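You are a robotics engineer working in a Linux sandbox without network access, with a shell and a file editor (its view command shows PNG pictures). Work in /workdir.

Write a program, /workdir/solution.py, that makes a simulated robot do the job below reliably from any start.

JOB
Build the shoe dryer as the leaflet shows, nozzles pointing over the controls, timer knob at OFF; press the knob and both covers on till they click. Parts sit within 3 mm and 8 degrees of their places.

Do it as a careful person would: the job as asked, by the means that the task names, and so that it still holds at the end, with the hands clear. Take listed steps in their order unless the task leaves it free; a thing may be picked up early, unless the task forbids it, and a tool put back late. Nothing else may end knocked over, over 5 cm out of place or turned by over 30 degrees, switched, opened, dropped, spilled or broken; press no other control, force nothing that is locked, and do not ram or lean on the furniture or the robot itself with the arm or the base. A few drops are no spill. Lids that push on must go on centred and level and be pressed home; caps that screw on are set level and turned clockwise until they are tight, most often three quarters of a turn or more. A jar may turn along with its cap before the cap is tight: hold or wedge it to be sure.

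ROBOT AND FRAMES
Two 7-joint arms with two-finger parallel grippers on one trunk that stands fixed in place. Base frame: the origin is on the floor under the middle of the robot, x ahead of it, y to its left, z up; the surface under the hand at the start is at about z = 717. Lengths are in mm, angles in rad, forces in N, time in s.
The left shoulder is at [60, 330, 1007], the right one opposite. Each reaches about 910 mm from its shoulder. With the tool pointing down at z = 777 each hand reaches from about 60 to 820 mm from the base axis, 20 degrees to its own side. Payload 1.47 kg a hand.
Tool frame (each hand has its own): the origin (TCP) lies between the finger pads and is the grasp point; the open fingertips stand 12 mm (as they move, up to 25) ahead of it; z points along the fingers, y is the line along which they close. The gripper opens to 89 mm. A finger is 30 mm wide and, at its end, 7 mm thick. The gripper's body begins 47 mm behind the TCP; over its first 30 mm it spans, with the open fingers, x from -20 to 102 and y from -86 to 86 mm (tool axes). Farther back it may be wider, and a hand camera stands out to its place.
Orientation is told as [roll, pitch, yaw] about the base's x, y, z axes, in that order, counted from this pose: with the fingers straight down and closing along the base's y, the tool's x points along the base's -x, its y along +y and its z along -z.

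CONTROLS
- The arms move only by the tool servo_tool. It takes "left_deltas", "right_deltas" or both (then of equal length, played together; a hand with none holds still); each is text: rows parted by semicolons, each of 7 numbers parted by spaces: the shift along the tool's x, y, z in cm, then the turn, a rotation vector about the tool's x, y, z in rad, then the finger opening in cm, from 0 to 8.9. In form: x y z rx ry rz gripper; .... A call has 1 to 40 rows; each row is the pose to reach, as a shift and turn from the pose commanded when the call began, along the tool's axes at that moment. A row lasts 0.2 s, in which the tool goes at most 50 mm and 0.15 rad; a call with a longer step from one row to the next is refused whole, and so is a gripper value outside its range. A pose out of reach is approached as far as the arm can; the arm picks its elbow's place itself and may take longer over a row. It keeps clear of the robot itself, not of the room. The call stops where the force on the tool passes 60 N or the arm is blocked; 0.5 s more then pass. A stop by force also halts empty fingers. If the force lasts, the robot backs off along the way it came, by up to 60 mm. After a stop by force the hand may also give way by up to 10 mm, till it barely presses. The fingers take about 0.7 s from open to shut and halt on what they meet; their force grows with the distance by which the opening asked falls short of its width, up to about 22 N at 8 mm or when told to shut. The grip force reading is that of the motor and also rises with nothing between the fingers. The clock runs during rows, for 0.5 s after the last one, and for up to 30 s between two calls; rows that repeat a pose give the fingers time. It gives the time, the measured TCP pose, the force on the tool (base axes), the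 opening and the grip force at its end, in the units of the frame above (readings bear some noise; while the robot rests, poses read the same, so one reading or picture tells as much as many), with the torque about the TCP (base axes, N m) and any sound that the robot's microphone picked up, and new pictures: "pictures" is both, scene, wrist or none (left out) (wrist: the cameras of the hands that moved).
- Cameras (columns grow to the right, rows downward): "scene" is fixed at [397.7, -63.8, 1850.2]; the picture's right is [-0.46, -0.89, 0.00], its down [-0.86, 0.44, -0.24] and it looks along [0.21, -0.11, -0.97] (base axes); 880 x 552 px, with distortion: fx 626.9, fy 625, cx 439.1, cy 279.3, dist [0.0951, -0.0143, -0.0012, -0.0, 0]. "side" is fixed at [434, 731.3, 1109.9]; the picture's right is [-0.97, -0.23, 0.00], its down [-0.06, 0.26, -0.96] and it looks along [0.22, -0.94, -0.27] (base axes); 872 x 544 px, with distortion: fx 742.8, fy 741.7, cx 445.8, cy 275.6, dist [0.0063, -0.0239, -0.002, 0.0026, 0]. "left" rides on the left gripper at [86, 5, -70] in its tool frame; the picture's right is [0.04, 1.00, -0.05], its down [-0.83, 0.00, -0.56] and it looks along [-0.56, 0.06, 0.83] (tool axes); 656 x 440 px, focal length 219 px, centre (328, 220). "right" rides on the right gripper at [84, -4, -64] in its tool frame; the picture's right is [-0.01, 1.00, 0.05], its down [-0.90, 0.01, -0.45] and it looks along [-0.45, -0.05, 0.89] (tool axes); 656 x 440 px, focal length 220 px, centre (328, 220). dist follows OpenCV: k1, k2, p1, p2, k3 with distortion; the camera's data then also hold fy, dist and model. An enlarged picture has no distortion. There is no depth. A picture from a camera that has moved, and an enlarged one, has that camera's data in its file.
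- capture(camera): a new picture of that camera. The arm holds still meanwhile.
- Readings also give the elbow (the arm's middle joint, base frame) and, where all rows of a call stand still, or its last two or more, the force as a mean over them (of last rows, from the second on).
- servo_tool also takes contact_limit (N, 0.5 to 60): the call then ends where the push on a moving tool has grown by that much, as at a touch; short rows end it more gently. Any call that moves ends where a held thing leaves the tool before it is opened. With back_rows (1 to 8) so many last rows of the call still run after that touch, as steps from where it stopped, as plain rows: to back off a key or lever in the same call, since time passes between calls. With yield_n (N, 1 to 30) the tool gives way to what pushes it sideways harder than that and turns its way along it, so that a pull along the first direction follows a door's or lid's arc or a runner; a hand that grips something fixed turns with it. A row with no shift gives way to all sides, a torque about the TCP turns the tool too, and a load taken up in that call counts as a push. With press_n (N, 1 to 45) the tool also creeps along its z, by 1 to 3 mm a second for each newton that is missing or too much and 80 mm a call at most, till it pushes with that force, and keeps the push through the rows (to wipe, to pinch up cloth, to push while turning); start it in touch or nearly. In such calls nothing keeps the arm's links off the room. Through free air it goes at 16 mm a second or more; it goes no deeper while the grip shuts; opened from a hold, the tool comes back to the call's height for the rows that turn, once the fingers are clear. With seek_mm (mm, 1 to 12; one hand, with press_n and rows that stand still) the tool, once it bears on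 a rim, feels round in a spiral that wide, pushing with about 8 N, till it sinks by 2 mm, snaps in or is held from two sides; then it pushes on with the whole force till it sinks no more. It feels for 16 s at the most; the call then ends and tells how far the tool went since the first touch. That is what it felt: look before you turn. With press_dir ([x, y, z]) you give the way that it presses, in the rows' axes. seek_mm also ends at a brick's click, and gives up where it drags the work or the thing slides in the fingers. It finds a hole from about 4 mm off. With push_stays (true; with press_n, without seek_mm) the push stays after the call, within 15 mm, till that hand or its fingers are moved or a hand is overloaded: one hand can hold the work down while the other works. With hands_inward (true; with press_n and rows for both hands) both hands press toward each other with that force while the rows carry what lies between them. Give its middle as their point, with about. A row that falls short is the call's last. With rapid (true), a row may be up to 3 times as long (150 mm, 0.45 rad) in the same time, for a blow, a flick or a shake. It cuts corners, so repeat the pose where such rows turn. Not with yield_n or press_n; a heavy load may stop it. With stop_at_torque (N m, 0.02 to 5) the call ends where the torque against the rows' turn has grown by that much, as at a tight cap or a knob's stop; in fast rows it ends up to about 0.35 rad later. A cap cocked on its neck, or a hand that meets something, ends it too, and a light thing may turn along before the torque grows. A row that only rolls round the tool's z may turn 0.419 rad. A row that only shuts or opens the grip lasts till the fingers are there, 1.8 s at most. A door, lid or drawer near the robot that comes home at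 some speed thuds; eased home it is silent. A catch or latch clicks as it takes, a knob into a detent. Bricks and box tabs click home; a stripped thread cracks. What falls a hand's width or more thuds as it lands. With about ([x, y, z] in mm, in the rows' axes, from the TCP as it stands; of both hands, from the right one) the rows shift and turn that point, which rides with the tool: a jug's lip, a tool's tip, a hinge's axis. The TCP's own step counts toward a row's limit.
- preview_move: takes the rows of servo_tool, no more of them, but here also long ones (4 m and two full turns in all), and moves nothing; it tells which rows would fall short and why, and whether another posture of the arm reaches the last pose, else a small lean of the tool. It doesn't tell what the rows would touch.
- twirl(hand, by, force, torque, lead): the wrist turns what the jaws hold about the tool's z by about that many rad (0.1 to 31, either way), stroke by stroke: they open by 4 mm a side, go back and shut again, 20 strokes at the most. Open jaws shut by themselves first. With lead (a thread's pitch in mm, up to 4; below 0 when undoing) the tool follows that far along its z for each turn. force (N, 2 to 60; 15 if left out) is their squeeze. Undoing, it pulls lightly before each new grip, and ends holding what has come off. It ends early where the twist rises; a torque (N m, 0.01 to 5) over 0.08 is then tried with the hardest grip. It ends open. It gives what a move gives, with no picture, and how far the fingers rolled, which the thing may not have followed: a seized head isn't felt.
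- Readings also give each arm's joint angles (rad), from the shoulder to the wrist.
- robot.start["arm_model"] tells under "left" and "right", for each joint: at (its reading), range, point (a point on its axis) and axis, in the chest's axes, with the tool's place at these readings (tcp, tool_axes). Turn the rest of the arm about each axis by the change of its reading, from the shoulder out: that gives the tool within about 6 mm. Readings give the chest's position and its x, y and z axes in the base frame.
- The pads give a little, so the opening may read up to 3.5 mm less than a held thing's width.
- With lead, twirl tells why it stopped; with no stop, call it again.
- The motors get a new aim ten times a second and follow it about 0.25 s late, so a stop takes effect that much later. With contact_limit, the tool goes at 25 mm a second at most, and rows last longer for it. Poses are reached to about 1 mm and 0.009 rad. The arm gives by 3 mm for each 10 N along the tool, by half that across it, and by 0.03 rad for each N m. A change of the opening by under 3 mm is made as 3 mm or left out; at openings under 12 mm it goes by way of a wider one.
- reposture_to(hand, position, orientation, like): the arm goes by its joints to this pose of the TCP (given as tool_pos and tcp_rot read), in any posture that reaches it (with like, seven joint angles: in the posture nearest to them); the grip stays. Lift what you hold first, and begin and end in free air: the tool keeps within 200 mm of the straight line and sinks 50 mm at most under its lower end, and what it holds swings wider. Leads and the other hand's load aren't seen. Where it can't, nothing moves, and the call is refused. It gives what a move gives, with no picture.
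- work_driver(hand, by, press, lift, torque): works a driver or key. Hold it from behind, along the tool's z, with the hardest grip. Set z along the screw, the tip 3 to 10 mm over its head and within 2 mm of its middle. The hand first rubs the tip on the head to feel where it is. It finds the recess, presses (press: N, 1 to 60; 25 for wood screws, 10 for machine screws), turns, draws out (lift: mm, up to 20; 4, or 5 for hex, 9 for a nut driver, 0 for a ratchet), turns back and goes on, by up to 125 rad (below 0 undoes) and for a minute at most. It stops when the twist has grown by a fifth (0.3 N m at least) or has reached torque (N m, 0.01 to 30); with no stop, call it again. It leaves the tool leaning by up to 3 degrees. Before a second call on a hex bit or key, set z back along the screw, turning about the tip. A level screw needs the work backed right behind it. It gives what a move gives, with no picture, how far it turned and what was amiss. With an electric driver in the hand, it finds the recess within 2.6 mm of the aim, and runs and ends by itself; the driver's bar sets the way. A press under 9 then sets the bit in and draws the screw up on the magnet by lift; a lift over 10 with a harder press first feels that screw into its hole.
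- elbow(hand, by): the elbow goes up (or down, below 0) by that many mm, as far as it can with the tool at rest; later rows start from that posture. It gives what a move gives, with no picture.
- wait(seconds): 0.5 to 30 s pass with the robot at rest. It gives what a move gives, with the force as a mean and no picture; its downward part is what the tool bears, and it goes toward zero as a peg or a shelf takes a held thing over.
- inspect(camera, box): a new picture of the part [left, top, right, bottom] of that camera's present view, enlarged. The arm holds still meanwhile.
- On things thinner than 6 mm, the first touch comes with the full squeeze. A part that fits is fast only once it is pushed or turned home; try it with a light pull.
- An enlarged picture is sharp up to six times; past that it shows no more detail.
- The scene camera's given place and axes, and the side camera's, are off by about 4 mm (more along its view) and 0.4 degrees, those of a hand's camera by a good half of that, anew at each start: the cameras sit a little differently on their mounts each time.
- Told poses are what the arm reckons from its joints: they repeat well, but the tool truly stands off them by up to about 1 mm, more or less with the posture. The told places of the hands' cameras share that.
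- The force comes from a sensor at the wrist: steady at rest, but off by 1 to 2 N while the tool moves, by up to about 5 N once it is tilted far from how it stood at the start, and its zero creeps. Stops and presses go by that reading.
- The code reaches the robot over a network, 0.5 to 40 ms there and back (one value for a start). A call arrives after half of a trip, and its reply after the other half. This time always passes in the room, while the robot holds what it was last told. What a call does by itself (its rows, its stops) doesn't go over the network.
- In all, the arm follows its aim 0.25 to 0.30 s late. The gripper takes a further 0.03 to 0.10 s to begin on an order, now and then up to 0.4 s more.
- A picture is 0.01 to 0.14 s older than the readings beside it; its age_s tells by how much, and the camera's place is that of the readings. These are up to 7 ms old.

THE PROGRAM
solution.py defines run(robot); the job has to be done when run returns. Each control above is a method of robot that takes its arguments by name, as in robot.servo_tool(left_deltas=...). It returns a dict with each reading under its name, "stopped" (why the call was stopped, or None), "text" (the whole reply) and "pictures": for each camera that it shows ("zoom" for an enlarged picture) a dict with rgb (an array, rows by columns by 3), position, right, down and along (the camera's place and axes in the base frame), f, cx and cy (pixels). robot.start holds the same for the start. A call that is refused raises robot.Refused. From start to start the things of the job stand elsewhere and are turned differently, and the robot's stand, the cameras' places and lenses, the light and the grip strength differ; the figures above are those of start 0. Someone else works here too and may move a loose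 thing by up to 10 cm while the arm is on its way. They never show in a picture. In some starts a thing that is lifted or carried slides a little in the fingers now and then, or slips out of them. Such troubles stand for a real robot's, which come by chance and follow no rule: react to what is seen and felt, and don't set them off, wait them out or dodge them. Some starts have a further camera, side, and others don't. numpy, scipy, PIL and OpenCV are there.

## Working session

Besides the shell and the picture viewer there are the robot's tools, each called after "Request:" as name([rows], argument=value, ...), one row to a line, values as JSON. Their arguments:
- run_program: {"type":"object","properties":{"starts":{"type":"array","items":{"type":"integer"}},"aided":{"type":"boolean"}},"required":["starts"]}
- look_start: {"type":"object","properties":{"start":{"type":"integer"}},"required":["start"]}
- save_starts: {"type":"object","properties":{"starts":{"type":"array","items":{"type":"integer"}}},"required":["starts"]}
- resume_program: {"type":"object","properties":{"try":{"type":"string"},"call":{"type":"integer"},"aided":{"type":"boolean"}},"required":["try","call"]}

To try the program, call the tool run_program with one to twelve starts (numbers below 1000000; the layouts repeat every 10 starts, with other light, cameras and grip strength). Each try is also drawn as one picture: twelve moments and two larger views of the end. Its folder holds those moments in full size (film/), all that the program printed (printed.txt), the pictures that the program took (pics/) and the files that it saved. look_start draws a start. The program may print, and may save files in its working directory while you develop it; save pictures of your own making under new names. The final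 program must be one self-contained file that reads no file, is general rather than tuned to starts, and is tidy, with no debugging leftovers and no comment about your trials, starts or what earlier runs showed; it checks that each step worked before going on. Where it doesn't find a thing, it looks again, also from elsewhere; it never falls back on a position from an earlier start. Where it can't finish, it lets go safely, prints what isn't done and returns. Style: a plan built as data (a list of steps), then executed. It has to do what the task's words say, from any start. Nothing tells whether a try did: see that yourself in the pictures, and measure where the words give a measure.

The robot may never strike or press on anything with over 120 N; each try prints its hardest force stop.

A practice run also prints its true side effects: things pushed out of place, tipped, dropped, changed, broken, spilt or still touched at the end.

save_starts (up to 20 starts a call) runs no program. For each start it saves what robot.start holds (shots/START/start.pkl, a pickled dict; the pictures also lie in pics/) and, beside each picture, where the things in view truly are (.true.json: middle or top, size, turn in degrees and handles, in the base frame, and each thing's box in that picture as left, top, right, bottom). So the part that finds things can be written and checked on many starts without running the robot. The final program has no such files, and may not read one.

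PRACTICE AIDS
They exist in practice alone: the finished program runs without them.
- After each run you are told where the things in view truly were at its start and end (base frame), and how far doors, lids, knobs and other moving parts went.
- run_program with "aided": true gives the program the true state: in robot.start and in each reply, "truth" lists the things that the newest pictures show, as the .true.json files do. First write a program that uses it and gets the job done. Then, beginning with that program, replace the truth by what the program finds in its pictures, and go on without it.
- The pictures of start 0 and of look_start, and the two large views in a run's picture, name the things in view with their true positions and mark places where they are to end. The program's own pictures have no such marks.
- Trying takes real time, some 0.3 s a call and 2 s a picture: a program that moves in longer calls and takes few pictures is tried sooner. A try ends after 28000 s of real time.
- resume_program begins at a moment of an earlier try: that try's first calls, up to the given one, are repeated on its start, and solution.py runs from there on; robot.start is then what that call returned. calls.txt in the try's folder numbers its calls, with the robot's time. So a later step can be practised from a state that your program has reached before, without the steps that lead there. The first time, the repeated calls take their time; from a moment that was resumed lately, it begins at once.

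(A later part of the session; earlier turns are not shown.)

```bash
cd /workdir && ls -la . src dev runs && wc -l src/*.py && cat build.sh && cat src/e_arm.py
```

```text
.:
total 180
drwxr-xr-x 12 agent agent   4096 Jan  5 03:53 .
drwxr-xr-x 22 root  root    4096 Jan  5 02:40 ..
drwxr-xr-x  2 agent agent   4096 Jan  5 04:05 __pycache__
drwxr-xr-x  3 agent agent   4096 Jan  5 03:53 bak
-rwxr-xr-x  1 agent agent    279 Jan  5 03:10 build.sh
drwxr-xr-x  2 agent agent   4096 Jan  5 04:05 dev
drwxr-xr-x  2 agent agent   4096 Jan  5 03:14 exp
drwxr-xr-x  2 agent agent   4096 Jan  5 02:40 pics
drwxr-xr-x 18 agent agent   4096 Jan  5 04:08 runs
drwxr-xr-x 22 agent agent   4096 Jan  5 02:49 shots
-rw-r--r--  1 agent agent 125145 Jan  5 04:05 solution.py
drwxr-xr-x  2 agent agent   4096 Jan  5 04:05 src
drwxr-xr-x  3 agent agent   4096 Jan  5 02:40 start0
drwxr-xr-x  2 agent agent   4096 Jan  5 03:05 v

dev:
total 64
drwxr-xr-x  2 agent agent 4096 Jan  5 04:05 .
drwxr-xr-x 12 agent agent 4096 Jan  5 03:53 ..
-rw-r--r--  1 agent agent  343 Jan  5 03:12 all.py
-rw-r--r--  1 agent agent  839 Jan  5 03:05 base0.pkl
-rw-r--r--  1 agent agent   12 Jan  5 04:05 cfg.json
-rw-r--r--  1 agent agent  197 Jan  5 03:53 ed.py
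-rw-r--r--  1 agent agent 1760 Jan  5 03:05 f1.py
-rw-r--r--  1 agent agent 3629 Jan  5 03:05 f2.py
-rw-r--r--  1 agent agent 3591 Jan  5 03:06 f3.py
-rw-r--r--  1 agent agent 3749 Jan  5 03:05 lib.py
-rw-r--r--  1 agent agent  728 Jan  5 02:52 m.py
-rw-r--r--  1 agent agent  297 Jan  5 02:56 sh.py
-rw-r--r--  1 agent agent  815 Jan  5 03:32 t_cal.py
-rw-r--r--  1 agent agent 1599 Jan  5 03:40 t_find.py
-rw-r--r--  1 agent agent 2540 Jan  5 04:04 t_plan.py
-rw-r--r--  1 agent agent  577 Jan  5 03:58 t_show.py

runs:
total 72
drwxr-xr-x 18 agent agent 4096 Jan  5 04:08 .
drwxr-xr-x 12 agent agent 4096 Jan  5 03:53 ..
drwxr-xr-x  4 agent agent 4096 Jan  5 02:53 002_start0
drwxr-xr-x  4 agent agent 4096 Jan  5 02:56 003_start0
drwxr-xr-x  4 agent agent 4096 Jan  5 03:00 004_start0
drwxr-xr-x  4 agent agent 4096 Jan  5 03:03 005_start0
drwxr-xr-x  4 agent agent 4096 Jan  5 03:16 006_start4
drwxr-xr-x  4 agent agent 4096 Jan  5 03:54 007_start10
drwxr-xr-x  4 agent agent 4096 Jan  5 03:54 007_start11
drwxr-xr-x  4 agent agent 4096 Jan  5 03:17 007_start12
drwxr-xr-x  4 agent agent 4096 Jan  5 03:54 007_start13
drwxr-xr-x  4 agent agent 4096 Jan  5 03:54 007_start14
drwxr-xr-x  4 agent agent 4096 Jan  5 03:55 007_start15
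drwxr-xr-x  4 agent agent 4096 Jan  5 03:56 007_start16
drwxr-xr-x  4 agent agent 4096 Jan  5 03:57 007_start17
drwxr-xr-x  4 agent agent 4096 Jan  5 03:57 007_start19
drwxr-xr-x  4 agent agent 4096 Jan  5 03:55 007_start8
drwxr-xr-x  6 agent agent 4096 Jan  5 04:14 008_start13

src:
total 156
drwxr-xr-x  2 agent agent  4096 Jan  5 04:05 .
drwxr-xr-x 12 agent agent  4096 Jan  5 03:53 ..
-rw-r--r--  1 agent agent  4128 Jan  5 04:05 a_geom.py
-rw-r--r--  1 agent agent  7090 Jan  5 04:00 b_shape.py
-rw-r--r--  1 agent agent  8513 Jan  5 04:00 c_kit.py
-rw-r--r--  1 agent agent  8186 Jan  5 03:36 d_edges.py
-rw-r--r--  1 agent agent 13265 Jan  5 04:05 e_arm.py
-rw-r--r--  1 agent agent 12036 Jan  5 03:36 f_scene.py
-rw-r--r--  1 agent agent 11614 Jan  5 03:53 g_search.py
-rw-r--r--  1 agent agent 11908 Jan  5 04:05 h_room.py
-rw-r--r--  1 agent agent  1663 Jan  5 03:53 i_steps.py
-rw-r--r--  1 agent agent 18240 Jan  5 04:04 j_plan.py
-rw-r--r--  1 agent agent 13402 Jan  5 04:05 k_eyes.py
-rw-r--r--  1 agent agent  9383 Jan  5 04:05 l_work.py
-rw-r--r--  1 agent agent  5717 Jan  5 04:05 z_dev.py
   138 src/a_geom.py
   147 src/b_shape.py
   194 src/c_kit.py
   160 src/d_edges.py
   247 src/e_arm.py
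   230 src/f_scene.py
   201 src/g_search.py
   209 src/h_room.py
    37 src/i_steps.py
   318 src/j_plan.py
   225 src/k_eyes.py
   210 src/l_work.py
    99 src/z_dev.py
  2415 total
#!/bin/bash
# build.sh dev [extra files...] | final
cd /workdir
if [ "$1" = final ]; then
  cat $(ls src/[a-y]_*.py) | grep -v '#DEV$' > solution.py
else
  shift
  cat $(ls src/[a-y]_*.py) src/z_dev.py "$@" > solution.py
fi
python3 -m py_compile solution.py && wc -l solution.py


# ======================================================================================
# The hand and the arm
# ======================================================================================

PAD_HALF_WIDTH, PAD_LENGTH = 15.0, 38.0
WIDE_OPEN = 88.0
ROW_SHIFT, ROW_TURN, MOST_ROWS = 36.0, 0.13, 40


def fingertips(opening):
    """How far the fingertips stand ahead of the TCP; they swing on links 55 mm long."""
    return np.sqrt(55.0 ** 2 - (np.asarray(opening) / 2 - 9.0) ** 2) - 30.0


def finger_balls(opening):
    """Rows of x, y, z, radius that fill the fingers and their links, in the tool frame."""
    half, tip = opening / 2, fingertips(opening)
    balls = [(x, half + 3.3, tip - back, 3.3) for x in np.linspace(-12.3, 12.3, 6) for back in (3.2, 8, 14, 21, 28, 35)]
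    balls += [(x, half + 8, tip - back, 5) for x in (-3.5, 3.5) for back in (13, 20, 27, 34)]
    balls += [(x, half + 9.5, tip - 44, 8.5) for x in (-9, 0, 9)]
    balls += [(x, half / 2 + 14, tip - 57, 9) for x in (-8, 8)]
    balls += [(0, half + 22, tip - 58, 11), (0, 44 + 0.37 * opening, -37 - 0.3 * opening, 11)]
    return np.vstack([balls, np.array(balls) * [1, -1, 1, 1]])


PALM_BALLS = np.array([(x, y, -59, 14) for x in (-9, 9) for y in (-38, -19, 0, 19, 38)]
                      + [(0, y, -80, 27) for y in (-26, 0, 26)] + [(0, y, -110, 32) for y in (-20, 20)]
                      + [(-33, 0, z, 26) for z in (-92, -106)]
                      + [(0, 0, -145, 42), (0, 0, -180, 44), (0, 0, -215, 50), (0, 0, -255, 54)], float)


def hand_screen(opening):
    """The hand as its own camera sees it."""
    half, tip = opening / 2, fingertips(opening)
    solids = [box((-22, -51, -150), (22, 51, -46))]
    for side in (1, -1):
        for x, inner, outer, back, front in [(16.3, -0.3, 7.3, 40, -0.8), (9, 6, 14, 39, 7), (18, 0, 19, 52, 36),
                                             (12, 10, 43, 76, 44), (17, -10, 18, 76, 48)]:
            solids.append(box((-x, side * (half + inner), tip - back), (x, side * (half + outer), tip - front)))
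    return Shape(solids, spacing=0)


def lean_and_yaw(R):
    lean = swing(-Z, R[:, 2])
    return lean, heading((rot(-lean) @ R @ TOOL_DOWN)[:, 0])


def between(A, B, shares, extra_yaw=0.0):
    """Tool poses on the straight way from A to B; lean and yaw change evenly."""
    (lean_a, yaw_a), (lean_b, yaw_b) = lean_and_yaw(A[:3, :3]), lean_and_yaw(B[:3, :3])
    t = np.asarray(shares, float)[:, None]
    poses = np.tile(np.eye(4), (len(t), 1, 1))
    poses[:, :3, 3] = A[:3, 3] + t * (B[:3, 3] - A[:3, 3])
    yaws = yaw_a + t * (wrap(yaw_b - yaw_a) + extra_yaw)
    poses[:, :3, :3] = rot(lean_a + t * (lean_b - lean_a)) @ rot(yaws * Z) @ TOOL_DOWN
    return poses


def stroke(A, B, shift=ROW_SHIFT, turn=ROW_TURN, extra_yaw=0.0):
    """Poses from A (left out) to B in steps no longer than these, shorter at both ends."""
    probe = between(A, B, np.linspace(0, 1, 9), extra_yaw)
    distance, angle = 8 * np.max([gap(p, q) for p, q in zip(probe, probe[1:])], 0)
    count = int(np.ceil(max(distance / shift, angle / turn, 1e-6)))
    steps = np.r_[0.5, np.ones(count - 1), 0.5]
    return between(A, B, np.cumsum(steps) / count, extra_yaw)


class Arm:
    """One arm: what it can reach, the room it takes, and the calls that move it."""

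    def __init__(self, robot, side):
        self.robot, self.side = robot, side
        model = robot.start["arm_model"][side]
        points, axes = np.array(model["point"]), unit(model["axis"])
        tool_z = np.array(model["tool_axes"])[2]
        self.shoulder = points[1] + robot.start["chest position"]
        self.upper_arm, self.forearm = length(points[3] - points[1]), length(points[5] - points[3])
        self.forearm_kink = np.arccos(abs(axes[4] @ unit(points[5] - points[3])))
        self.tool_length = (model["tcp"] - points[5]) @ tool_z
        self.wrist_offset = length(np.cross(model["tcp"] - points[5], tool_z))
        self.swivel_sense, self.roll_sense = np.sign(axes[0] @ Z), np.sign(axes[6] @ Z)
        self.heard, self.load, self.load_pose = [], None, None
        self.note(robot.start)
        self.aim, self.asked_opening = self.pose, WIDE_OPEN
        self.lens = View(robot.start["pictures"][side])
        self.mount = inv(self.pose) @ self.lens.told
        self.correction, self.palette = np.eye(4), None
        camera = apply(self.mount, [0, 0, -13])
        bracket = [(*(camera + t * ([28, 0, -125] - camera)), 11) for t in (0.35, 0.55, 0.75)]
        self.palm = np.vstack([PALM_BALLS, [(*camera, 25)], bracket])
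        outward = np.sign(self.shoulder[1])
        self.home = pose(self.shoulder + [240, 0, 10], rot(Z * (np.pi - 1.2 * outward)) @ TOOL_DOWN)

    def note(self, reply):
        side = self.side
        turn = Rotation.from_euler("xyz", reply[f"{side}_tcp_rot"]).as_matrix()
        self.pose = pose(reply[f"{side}_tool_pos"], turn @ TOOL_DOWN)
        self.opening = reply[f"{side}_opening"]
        self.force = np.array(reply[f"{side}_wrist_force"])
        self.joints = np.array(reply[f"{side}_joint angles"])
        self.elbow = np.array(reply[f"{side}_elbow"])
        self.heard += [line for line in reply["text"].lower().splitlines() if "sound" in line]
        if self.load:
            self.load.pose = self.pose @ self.load_pose

    def hold(self, thing):
        """From now on the thing rides with the tool."""
        self.load, self.load_pose = thing, inv(self.pose) @ thing.pose

    # ---- reach

    def posture(self, poses):
        """The elbow-up posture for each tool pose."""
        x, z, tcp = poses[:, :3, 0], poses[:, :3, 2], poses[:, :3, 3]
        flange = tcp - self.tool_length * z
        outward = unit((flange - self.shoulder) * [1, 1, 0])
        forearm = unit(outward - 0.3 * Z)
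        full = self.upper_arm + self.forearm
        for _ in range(4):
            offset = unit(forearm - z * np.sum(forearm * z, 1, keepdims=True))
            wrist = flange - self.wrist_offset * offset
            line = wrist - self.shoulder
            span = np.clip(length(line), 100, full - 1)
            rise = np.arctan2(line[:, 2], length(line[:, :2]))
            slope = rise - np.arccos((span ** 2 + self.forearm ** 2 - self.upper_arm ** 2) / (2 * span * self.forearm))
            outward = unit(line * [1, 1, 0])
            forearm = outward * np.cos(slope - self.forearm_kink)[:, None] + Z * np.sin(slope - self.forearm_kink)[:, None]
        elbow = wrist - self.forearm * (outward * np.cos(slope)[:, None] + Z * np.sin(slope)[:, None])
        hinge = np.cross(offset, z)
        return {"wrist": wrist, "elbow": elbow, "hinge": hinge, "slack": full - length(line),
                "bend": np.arccos(np.clip(np.sum(forearm * z, 1), -1, 1)),
                "twist": np.arccos(np.clip(np.sum(hinge * np.cross(Z, outward), 1), -1, 1)),
                "roll": np.arctan2(np.sum(x * hinge, 1), np.sum(x * offset, 1))}

    def strain(self, poses, leeway=0.0):
        """How awkward each pose is for the arm: 0 if easy, infinite if out of reach."""
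        p = self.posture(poses)
        roll = np.abs(p["roll"])
        able = ((p["slack"] > 10 - 6 * leeway) & (p["slack"] < 420) & (p["bend"] > 0.3 - 0.2 * leeway)
                & (p["bend"] < 2.3) & (p["twist"] < 1.7 + 0.3 * leeway) & (roll < 2.5 + 0.2 * leeway))
        cost = (np.clip((45 - p["slack"]) / 35, 0, 1) ** 2 + np.clip((roll - 1.8) / 0.9, 0, 1) ** 2
                + np.clip((0.6 - p["bend"]) / 0.3, 0, 1) ** 2 + 0.3 * np.clip(p["twist"] - 0.7, 0, 1))
        return np.where(able, cost, np.inf)

    def balls(self, poses, openings):
        """Centres (pose by ball) and radii of balls that fill the hand and the forearm."""
        sizes, which = np.unique(np.broadcast_to(openings, len(poses)), return_inverse=True)
        own = np.array([np.vstack([finger_balls(size), self.palm]) for size in sizes])[which]
        hand = np.einsum("nij,nbj->nbi", poses[:, :3, :3], own[..., :3]) + poses[:, None, :3, 3]
        p = self.posture(poses)
        arm = [p["wrist"] + t * (p["elbow"] - p["wrist"]) + aside * p["hinge"]
               for t, aside in [(0, -35), (0, 35), (0.2, -35), (0.2, 35), (0.4, 0), (0.6, 0), (0.8, 0)]]
        return np.hstack([hand, np.stack(arm, 1)]), np.r_[own[0, :, 3], 52, 52, 52, 52, 60, 65, 75]

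    # ---- moving

    def follow(self, poses, opening=None, **options):
        """Runs the tool through these poses. Gives the reason if the call was stopped."""
        if opening is not None:
            self.asked_opening = float(np.clip(opening, 0, WIDE_OPEN))
        for first in range(0, len(poses), MOST_ROWS):
            batch = poses[first:first + MOST_ROWS]
            steps = inv(self.aim) @ np.array(batch)
            rows = np.column_stack([steps[:, :3, 3] / 10, rotvec(steps[:, :3, :3]), [self.asked_opening / 10] * len(steps)])
            text = "; ".join(" ".join(f"{value:.4f}" for value in row) for row in rows)
            reply = self.robot.servo_tool(**{f"{self.side}_deltas": text}, **options)
            self.note(reply)
            log_move(self, batch, options, reply)  #DEV
            distance, angle = gap(batch[-1], self.pose)
            arrived = distance < 3 and angle < 0.03 and "press_n" not in options
            self.aim = batch[-1] if arrived and not reply["stopped"] else self.pose
            if self.load and ("left the tool" in str(reply["stopped"]) or self.opening < self.asked_opening + 1.5):
                self.load.pose, self.load = None, None
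                raise Trouble("the part slipped out of the fingers")
            if reply["stopped"] or ((distance > 10 or angle > 0.08) and "press_n" not in options):
                return reply["stopped"] or "the tool fell short"
        return None

    def glide(self, target, step=ROW_SHIFT, opening=None, **options):
        return self.follow(stroke(self.aim, target, step), opening, **options)

    def settle_at(self, target):
        """Goes to a pose close by and takes up the error that is left."""
        for _ in range(3):
            aim = target @ inv(self.pose) @ self.aim
            self.follow([*stroke(self.aim, aim, 15, 0.06), aim])
            distance, angle = gap(self.pose, target)
            if distance < 0.35 and angle < 0.005:
                break

    def push_down(self, force, poses=None, **options):
        way = (-Z @ self.aim[:3, :3]).tolist()
        return self.follow([self.aim] * 4 if poses is None else poses, press_n=force, press_dir=way, **options)

    def set_opening(self, opening):
        self.follow([self.aim], opening)

    def go_home_first(self):
        """From the pose of the start to the resting pose, unwinding the wrist on the way."""
        azimuth = heading(self.pose[:3, 3] - self.shoulder)
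        unwound = pose(self.home[:3, 3], rot(Z * (np.pi + azimuth)) @ TOOL_DOWN)
        short_way = wrap(lean_and_yaw(unwound[:3, :3])[1] - lean_and_yaw(self.pose[:3, :3])[1])
        laps = np.round((-self.roll_sense * self.joints[6] - short_way) / (2 * np.pi))
        self.follow([*stroke(self.aim, unwound, extra_yaw=2 * np.pi * laps), *stroke(unwound, self.home)], 30)
        self.raise_elbow()

    def raise_elbow(self):
        """At the resting pose, brings the elbow back into the upright plane through the wrist."""
        if length(self.posture(self.pose[None])["elbow"][0] - self.elbow) < 35:
            return
        azimuth = heading(self.pose[:3, 3] - self.shoulder)
        like = [self.swivel_sense * azimuth, -0.6, 0, self.joints[3], 0, 1.2, self.joints[6]]
        angles = Rotation.from_matrix(self.pose[:3, :3] @ TOOL_DOWN).as_euler("xyz")
        try:
            self.note(self.robot.reposture_to(hand=self.side, position=self.pose[:3, 3].tolist(),
                                              orientation=angles.tolist(), like=[float(q) for q in like]))
        except self.robot.Refused:
            return
        self.aim = self.pose
        log('reposture', self.side, self.joints, self.elbow, self.posture(self.pose[None])["elbow"][0])  #DEV

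    # ---- seeing

    def photo(self, points=None, margin=8.0):
        """A picture of the hand's camera, enlarged on these points if any; None if they are out of view."""
        self.lens.told = self.pose @ self.mount
        self.lens.correct(self.correction)
        picture = take_picture(self.robot, self.side, self.lens, points, margin)
        return picture and Photo(picture, self.correction, [(hand_screen(self.opening), self.pose)], palette=self.palette)


def take_picture(robot, camera, lens, points=None, margin=0.0):
    if points is None:
        return robot.capture(camera=camera)["pictures"][camera]
    pixels = lens.project(points)
    border = margin * lens.f / max(lens.local(points)[:, 2].mean(), 30)
    low = np.clip(pixels.min(0) - border, 0, lens.size)
    high = np.clip(pixels.max(0) + border, 0, lens.size)
    if (high - low).min() < 8:
        return None
    if ((high - low) / lens.size).max() > 0.85:
        return take_picture(robot, camera, lens)
    half = np.maximum(high - low, lens.size / 6) / 2
    middle = np.clip((low + high) / 2, half, lens.size - half)
    return robot.inspect(camera=camera, box=[int(v) for v in np.r_[middle - half, middle + half]])["pictures"]["zoom"]
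```

```bash
cd /workdir && cat src/l_work.py src/z_dev.py
```

```text
# ======================================================================================
# The work
# ======================================================================================

MOST_TURNS, MOST_FAILURES = 90, 10


class Worker:
    """Takes parts, puts them in place, and checks each of these acts."""

    def __init__(self, eyes, steps):
        self.eyes, self.bench, self.steps = eyes, eyes.bench, steps

    def advance(self, due):
        """Does one thing toward one of these steps."""
        options = []
        for step in due:
            things = [thing for thing in self.bench.loose() if thing.kind.name == step.part]
            if all(thing.pose is None for thing in things):
                self.eyes.search_for(things)
            goals = goals_for(step, self.steps, self.bench.base, things[0].kind)
            options.append(actions_for(self.bench, [thing for thing in things if thing.pose is not None], goals))
        action = next(filter(None, itertools.chain(map(next, options), *options)), None)
        if action is None:
            raise Trouble(f"no {due[0].part} can be found and taken")
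        if isinstance(action, Touch):
            self.draw_nearer(action)
        else:
            self.put(self.take(action))

    def take(self, move):
        """Picks the thing up. Gives the move as it stands after the looks from close by."""
        bench, thing = self.bench, move.thing
        for _ in range(4):
            tell_move(move)  #DEV
            travel(bench, move.arm, thing.pose @ move.grasp @ pose(-Z * STAND_OFF), move.openings[0])
            self.eyes.look_closely(move.arm, thing)
            move = self.replan(move)
            distance, angle = gap(move.arm.pose, thing.pose @ move.grasp @ pose(-Z * STAND_OFF))
            if distance < 12 and angle < 0.2:
                break
        else:
            raise Trouble(f"the {thing.kind.name} does not look the same twice")
        tell_move(move)  #DEV
        arm, goal = move.arm, thing.pose @ move.grasp
        arm.glide(goal @ pose(-Z * (STAND_OFF - 10)), 15, move.openings[0])
        if arm.glide(goal @ inv(arm.pose) @ arm.aim, 4, contact_limit=5):
            if gap(arm.pose, goal)[0] > 3:
                thing.failed_grasps.append(goal)
                raise Trouble(f"the fingers met something on their way to the {thing.kind.name}")
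            arm.glide(shifted(arm.aim, Z))
        arm.set_opening(move.width - 10)
        if arm.opening < arm.asked_opening + 3:
            thing.failed_grasps.append(goal)
            raise Trouble(f"the fingers missed the {thing.kind.name}")
        thing.pose = arm.pose @ inv(move.grasp)
        arm.hold(thing)
        if arm.glide(shifted(arm.aim, Z * move.source.rise), 5, contact_limit=20):
            thing.failed_grasps.append(goal)
            self.let_go(arm, move.openings[0])
            raise Trouble(f"the {thing.kind.name} is caught")
        self.eyes.look_in_hand(arm)
        distance, angle = gap(inv(arm.load_pose), move.grasp)
        return self.replan(move) if distance > 3 or angle > 0.08 else move

    def replan(self, move):
        new = best_move(self.bench, [move.thing], move.goals)
        if new is None:
            raise Trouble(f"the {move.thing.kind.name} cannot be put in place as it lies")
        return new

    def put(self, move):
        arm, thing, spot = move.arm, move.thing, move.target
        travel(self.bench, arm, shifted(spot.pose, Z * spot.rise) @ inv(arm.load_pose))
        arm.heard.clear()
        for _ in range(3):
            seat, photos = self.eyes.seat_as_seen(arm, spot)
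            self.eyes.look_in_hand(arm, photos[:1])
            if self.lower(arm, seat, spot):
                break
            arm.glide(shifted(arm.aim, Z * (seat[2, 3] + spot.rise - thing.pose[2, 3])), 5, contact_limit=25)
        else:
            thing.failed_grasps.append(arm.pose)
            raise Trouble(f"the {thing.kind.name} does not go into its seat")
        self.let_go(arm, move.openings[1])
        thing.failed_grasps.clear()
        if spot.step:
            self.finish(arm, thing, spot)

    def lower(self, arm, seat, spot):
        """Lowers the load onto or into its seat, by feel where it catches. Tells whether it got there."""
        def height():
            return arm.load.pose[2, 3] - seat[2, 3]

        arm.settle_at(shifted(seat, Z * (spot.depth + 4)) @ inv(arm.load_pose))
        if spot.host is None:
            arm.glide(shifted(arm.aim, -Z * (height() + 2 * (spot.short == 0))), 1.5, contact_limit=3)
            return height() < 4
        enough, felt = 5 if spot.step and spot.step.clicks else 1.5, False
        for _ in range(6):
            before = height()
            arm.glide(shifted(arm.aim, -Z * (before + 1.5 * (spot.short == 0))), 2, contact_limit=6)
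            log('  lowered', before, height())  #DEV
            if height() < enough:
                return True
            if before - height() < 0.7:
                if felt:
                    break
                felt = True
                arm.push_down(12, seek_mm=4)
                log('  sought', height())  #DEV
        return height() < enough

    def let_go(self, arm, opening):
        arm.load = None
        arm.set_opening(max(opening, arm.opening + 4))
        arm.glide(arm.aim @ pose(-Z * STAND_OFF), 10)

    def finish(self, arm, thing, spot):
        """Checks a part in its seat, and presses it home where it clicks or stands proud."""
        name, step = thing.kind.name, spot.step
        aside, above, angle = self.eyes.misfit(arm, thing, spot)
        if aside > 3 or angle > 0.12:
            raise Trouble(f"the {name} sits askew")
        clicked = any("click" in sound for sound in arm.heard)
        if above > 2 or (step.clicks and not clicked):
            arm = self.press(thing, (20, 33, 45) if step.clicks else (20,))
            clicked = any("click" in sound for sound in arm.heard)
            aside, above, angle = self.eyes.misfit(arm, thing, spot)
        if aside > 2.5 or above > 2 or angle > 0.11:
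            raise Trouble(f"the {name} is not home")
        log('FITTED', name, clicked)  #DEV
        thing.pose, thing.fitted, step.thing = shifted(spot.pose, -Z * spot.short), True, thing

    def set_tips_on(self, touch):
        travel(self.bench, touch.arm, shifted(touch.pose, Z * 20), 0)
        touch.arm.heard.clear()
        touch.arm.glide(shifted(touch.pose, -Z * 12), 2.5, contact_limit=3)

    def press(self, thing, forces):
        """Presses on the thing with shut fingers, harder each time till it clicks. Gives the arm that did it."""
        touch = touch_on(self.bench, thing)
        if touch is None:
            raise Trouble(f"the fingers cannot get on top of the {thing.kind.name}")
        arm = touch.arm
        self.set_tips_on(touch)
        for force in forces:
            if not any("click" in sound for sound in arm.heard):
                arm.push_down(force)
        arm.glide(shifted(touch.pose, Z * 25) @ pose(-Z * 20), 10)
        return arm

    def draw_nearer(self, touch):
        arm = touch.arm
        self.set_tips_on(touch)
        arm.push_down(4, stroke(arm.aim, shifted(arm.aim, 70 * unit((arm.shoulder - touch.thing.middle) * [1, 1, 0])), 5))
        arm.glide(shifted(arm.aim, Z * 40), 10)
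        touch.thing.pose = None

    def free_hands(self):
        """Sets down what a hand holds, and draws the hands back from the work."""
        for arm in self.bench.arms:
            if arm.load:
                with contextlib.suppress(Trouble):
                    if move := best_move(self.bench, [arm.load], stations_for(self.bench, arm.load, True)):
                        self.put(move)
            with contextlib.suppress(Trouble):
                if arm.load:
                    arm.glide(shifted(arm.aim, -Z * self.bench.above_floor(arm.load.corners).min()), 4, contact_limit=4)
            if gap(arm.pose, arm.home)[0] > 15 and (arm.load or Room(self.bench, arm).freedom(arm.pose[None], arm.opening)[0] < 6):
                self.let_go(arm, arm.opening + 10)


def execute(worker, steps):
    """Works through the steps in the leaflet's order; a step that has come undone is done again."""
    failures = 0
    for turn in range(MOST_TURNS):
        checkpoint(worker, turn)  #DEV
        due = [step for step in steps if not step.done]
        if not due or failures == MOST_FAILURES:
            return
        try:
            worker.advance([step for step in due if step.picture == due[0].picture])
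        except Trouble as trouble:
            print(f"Trying anew: {trouble}.")
            log('TROUBLE', trouble)  #DEV
            failures += 1
            worker.free_hands()
        worker.eyes.review()
        if sum(not step.done for step in steps) < len(due):
            failures = 0


def run(robot):
    robot = Counting(robot)  #DEV
    if resumed(robot): return  #DEV
    steps = leaflet_steps()
    try:
        arms = [Arm(robot, side) for side in HANDS]
        for arm in arms:
            arm.go_home_first()
        eyes = Eyes(robot, arms)
        eyes.survey()
        execute(Worker(eyes, steps), steps)
    except Trouble as trouble:
        print(f"Giving up: {trouble}.")
    left = [step.part for step in steps if not step.done]
    print(f"Not fitted: {', '.join(left)}." if left else "The shoe dryer is built.")


import pickle, time, os, sys
np.set_printoptions(precision=2, suppress=True, linewidth=220)
T0 = time.time()
LOGFILE = 'log.txt'
def log(*a):
    line = '%4d ' % (time.time() - T0) + ' '.join('%.2f' % v if isinstance(v, (float, np.floating)) else str(v) for v in a)
    if LOGFILE is None: print(line)
    else:
        with open(LOGFILE, 'a') as f: print(line, file=f)
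def log_move(arm, batch, options, reply):
    E = inv(batch[-1]) @ arm.pose
    extra = [l for l in reply['text'].splitlines() if not l.startswith(('left_', 'right_', 'chest', 'time', 'stopped', 'left joints', 'right joints', 'truth'))]
    log('   #%s' % getattr(arm.robot, '_n', '?'), 't=%.0f' % reply['time'], arm.side[0], len(batch), {k: (np.round(v, 2).tolist()) for k, v in options.items()} or '', 'at', arm.pose[:3, 3].round(1), 'err', (arm.pose[:3, 3] - batch[-1][:3, 3]).round(1), '%.3f' % gap(batch[-1], arm.pose)[1],
        'o', arm.opening, 'F', arm.force, 'elb %d' % length(arm.posture(arm.pose[None])['elbow'][0] - arm.elbow), reply['stopped'] or '', extra or '')
def pk(picture):
    p = dict(picture); p['rgb'] = cv2.imencode('.png', p['rgb'])[1]; return p
def show(T):
    return '%s yaw %.1f tilt %.1f' % (T[:3, 3].round(1), np.degrees(heading(T[:, 0])), np.degrees(np.arccos(np.clip(T[2, 2], -1, 1))))
def draw(ph, items, scale=1, others=()):
    im = cv2.resize(ph.rgb[..., ::-1], None, fx=scale, fy=scale, interpolation=cv2.INTER_AREA).copy()
    for shape, T in items:
        idx, tr = ph.lines_of(shape, T, others)
        for q, t in zip((ph.project(apply(T, shape.points[idx])) + 0.5) * scale - 0.5, tr):
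            cv2.circle(im, tuple(np.round(q * 16).astype(int)), 12, (0, 255, 0) if t > 0.5 else (0, 255, 255), -1, cv2.LINE_AA, 4)
    return im
NSNAP = [0]
def snap(name, photos, items, others=()):
    if LOGFILE is None: return
    os.makedirs('ov', exist_ok=True)
    for ph in photos:
        NSNAP[0] += 1
        cv2.imwrite('ov/%03d_%s.jpg' % (NSNAP[0], name.replace(' ', '_')), draw(ph, items, 1, others))
    return NSNAP[0]

import gzip, json
def cfg():
    try: return json.load(open('/workdir/dev/cfg.json'))
    except Exception: return {}
class Counting:
    def __init__(s, r): s._r, s._n, s.start, s.Refused, s.truth = r, 0, r.start, r.Refused, None
    def __getattr__(s, name):
        f = getattr(s._r, name)
        def call(**k):
            s._n += 1; reply = f(**k)
            if reply.get('truth') is not None: s.truth = reply['truth']
            return reply
        return call
class Pk(pickle.Pickler):
    def persistent_id(s, o):
        if isinstance(o, Counting): return ('robot',)
        if isinstance(o, Kind): return ('kind', o.name, float(o.scale))
        if isinstance(o, type) and globals().get(o.__name__) is o and o.__module__ == Pk.__module__: return ('class', o.__name__)
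        if isinstance(o, dict) and o and all(isinstance(k, int) for k in o) and all(isinstance(v, np.ndarray) and v.ndim == 3 for v in o.values()): return ('empty',)
        if isinstance(o, np.ndarray) and o.dtype == np.uint8 and o.ndim == 3: return ('png', cv2.imencode('.png', o)[1].tobytes())
def keep(name, *what):
    if LOGFILE is None: return
    os.makedirs('ck', exist_ok=True)
    with open('ck/%s.pkl' % name, 'wb') as f: Pk(f).dump(what)
def fetch(path, robot=None):
    kinds = {}
    class U(pickle.Unpickler):
        def persistent_load(s, p):
            if p[0] == 'robot': return robot
            if p[0] == 'class': return globals()[p[1]]
            if p[0] == 'empty': return {}
            if p[0] == 'png': return cv2.imdecode(np.frombuffer(p[1], np.uint8), 1)
            if not kinds: kinds.update(make_kinds(p[2]))
            return kinds[p[1]]
    return U(open(path, 'rb')).load()
def checkpoint(worker, turn):
    n = worker.eyes.robot._n
    log('==== turn', turn, 'call', n, 'done', sum(s.done for s in worker.steps), 'missing', [t.kind.name for t in worker.bench.things if t.pose is None])
    keep('%04d' % n, worker)
    c = cfg()
    if turn >= c.get('turns', 999) or os.path.exists('/workdir/dev/STOP'): raise Trouble('dev stop')
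def resumed(robot):
    if robot.start['time'] < 5: return False
    c = cfg(); robot._n = c['call']
    worker, = fetch('/workdir/runs/%s/ck/%04d.pkl' % (c['try'], c['call']), robot)
    for s, new in zip(worker.steps, leaflet_steps()): s.place, s.depth = new.place, new.depth
    for arm in worker.bench.arms: arm.note(robot.start)
    try: (globals().get('experiment') or execute)(worker, worker.steps)
    except Trouble as t: print('end', t)
    print([s.part for s in worker.steps if not s.done])
    return True
def tell_move(m):
    ln = lambda S: np.degrees(np.arccos(-(S.pose @ m.grasp)[2, 2].clip(-1, 1)))
    log('MOVE', m.thing.kind.name, m.arm.side, 'cost', m.cost, 'lean %d>%d' % (ln(m.source), ln(m.target)), 'w', m.width, 'open', np.round(m.openings), 'tips', apply(m.grasp, Z * fingertips(m.width)).round(1), 'from', show(m.source.pose), 'to', 'seat' if m.target.step else 'holder' if m.target.host else 'board', show(m.target.pose), 'short', m.target.short)
TRUE_NAME = {'nozzle': 'toe nozzle', 'long tube': 'long air tube', 'short tube': 'short air tube'}
def vs_truth(arm, kind, T):
    truth = getattr(arm.robot, 'truth', None) or []
    if isinstance(truth, dict): truth = truth.get('things') or [t for v in truth.values() for t in (v['things'] if isinstance(v, dict) else v)]
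    mid = apply(T, kind.shape.middle)
    same = [t for t in truth if t['name'] == TRUE_NAME.get(kind.name, kind.name) and 'centre' in t]
    if not same: return ''
    t = min(same, key=lambda t: length(mid - t['centre']))
    return 'TRUE off %s yaw %s tilt %s' % ((mid - t['centre']).round(1), t.get('yaw'), t.get('tilt'))
```

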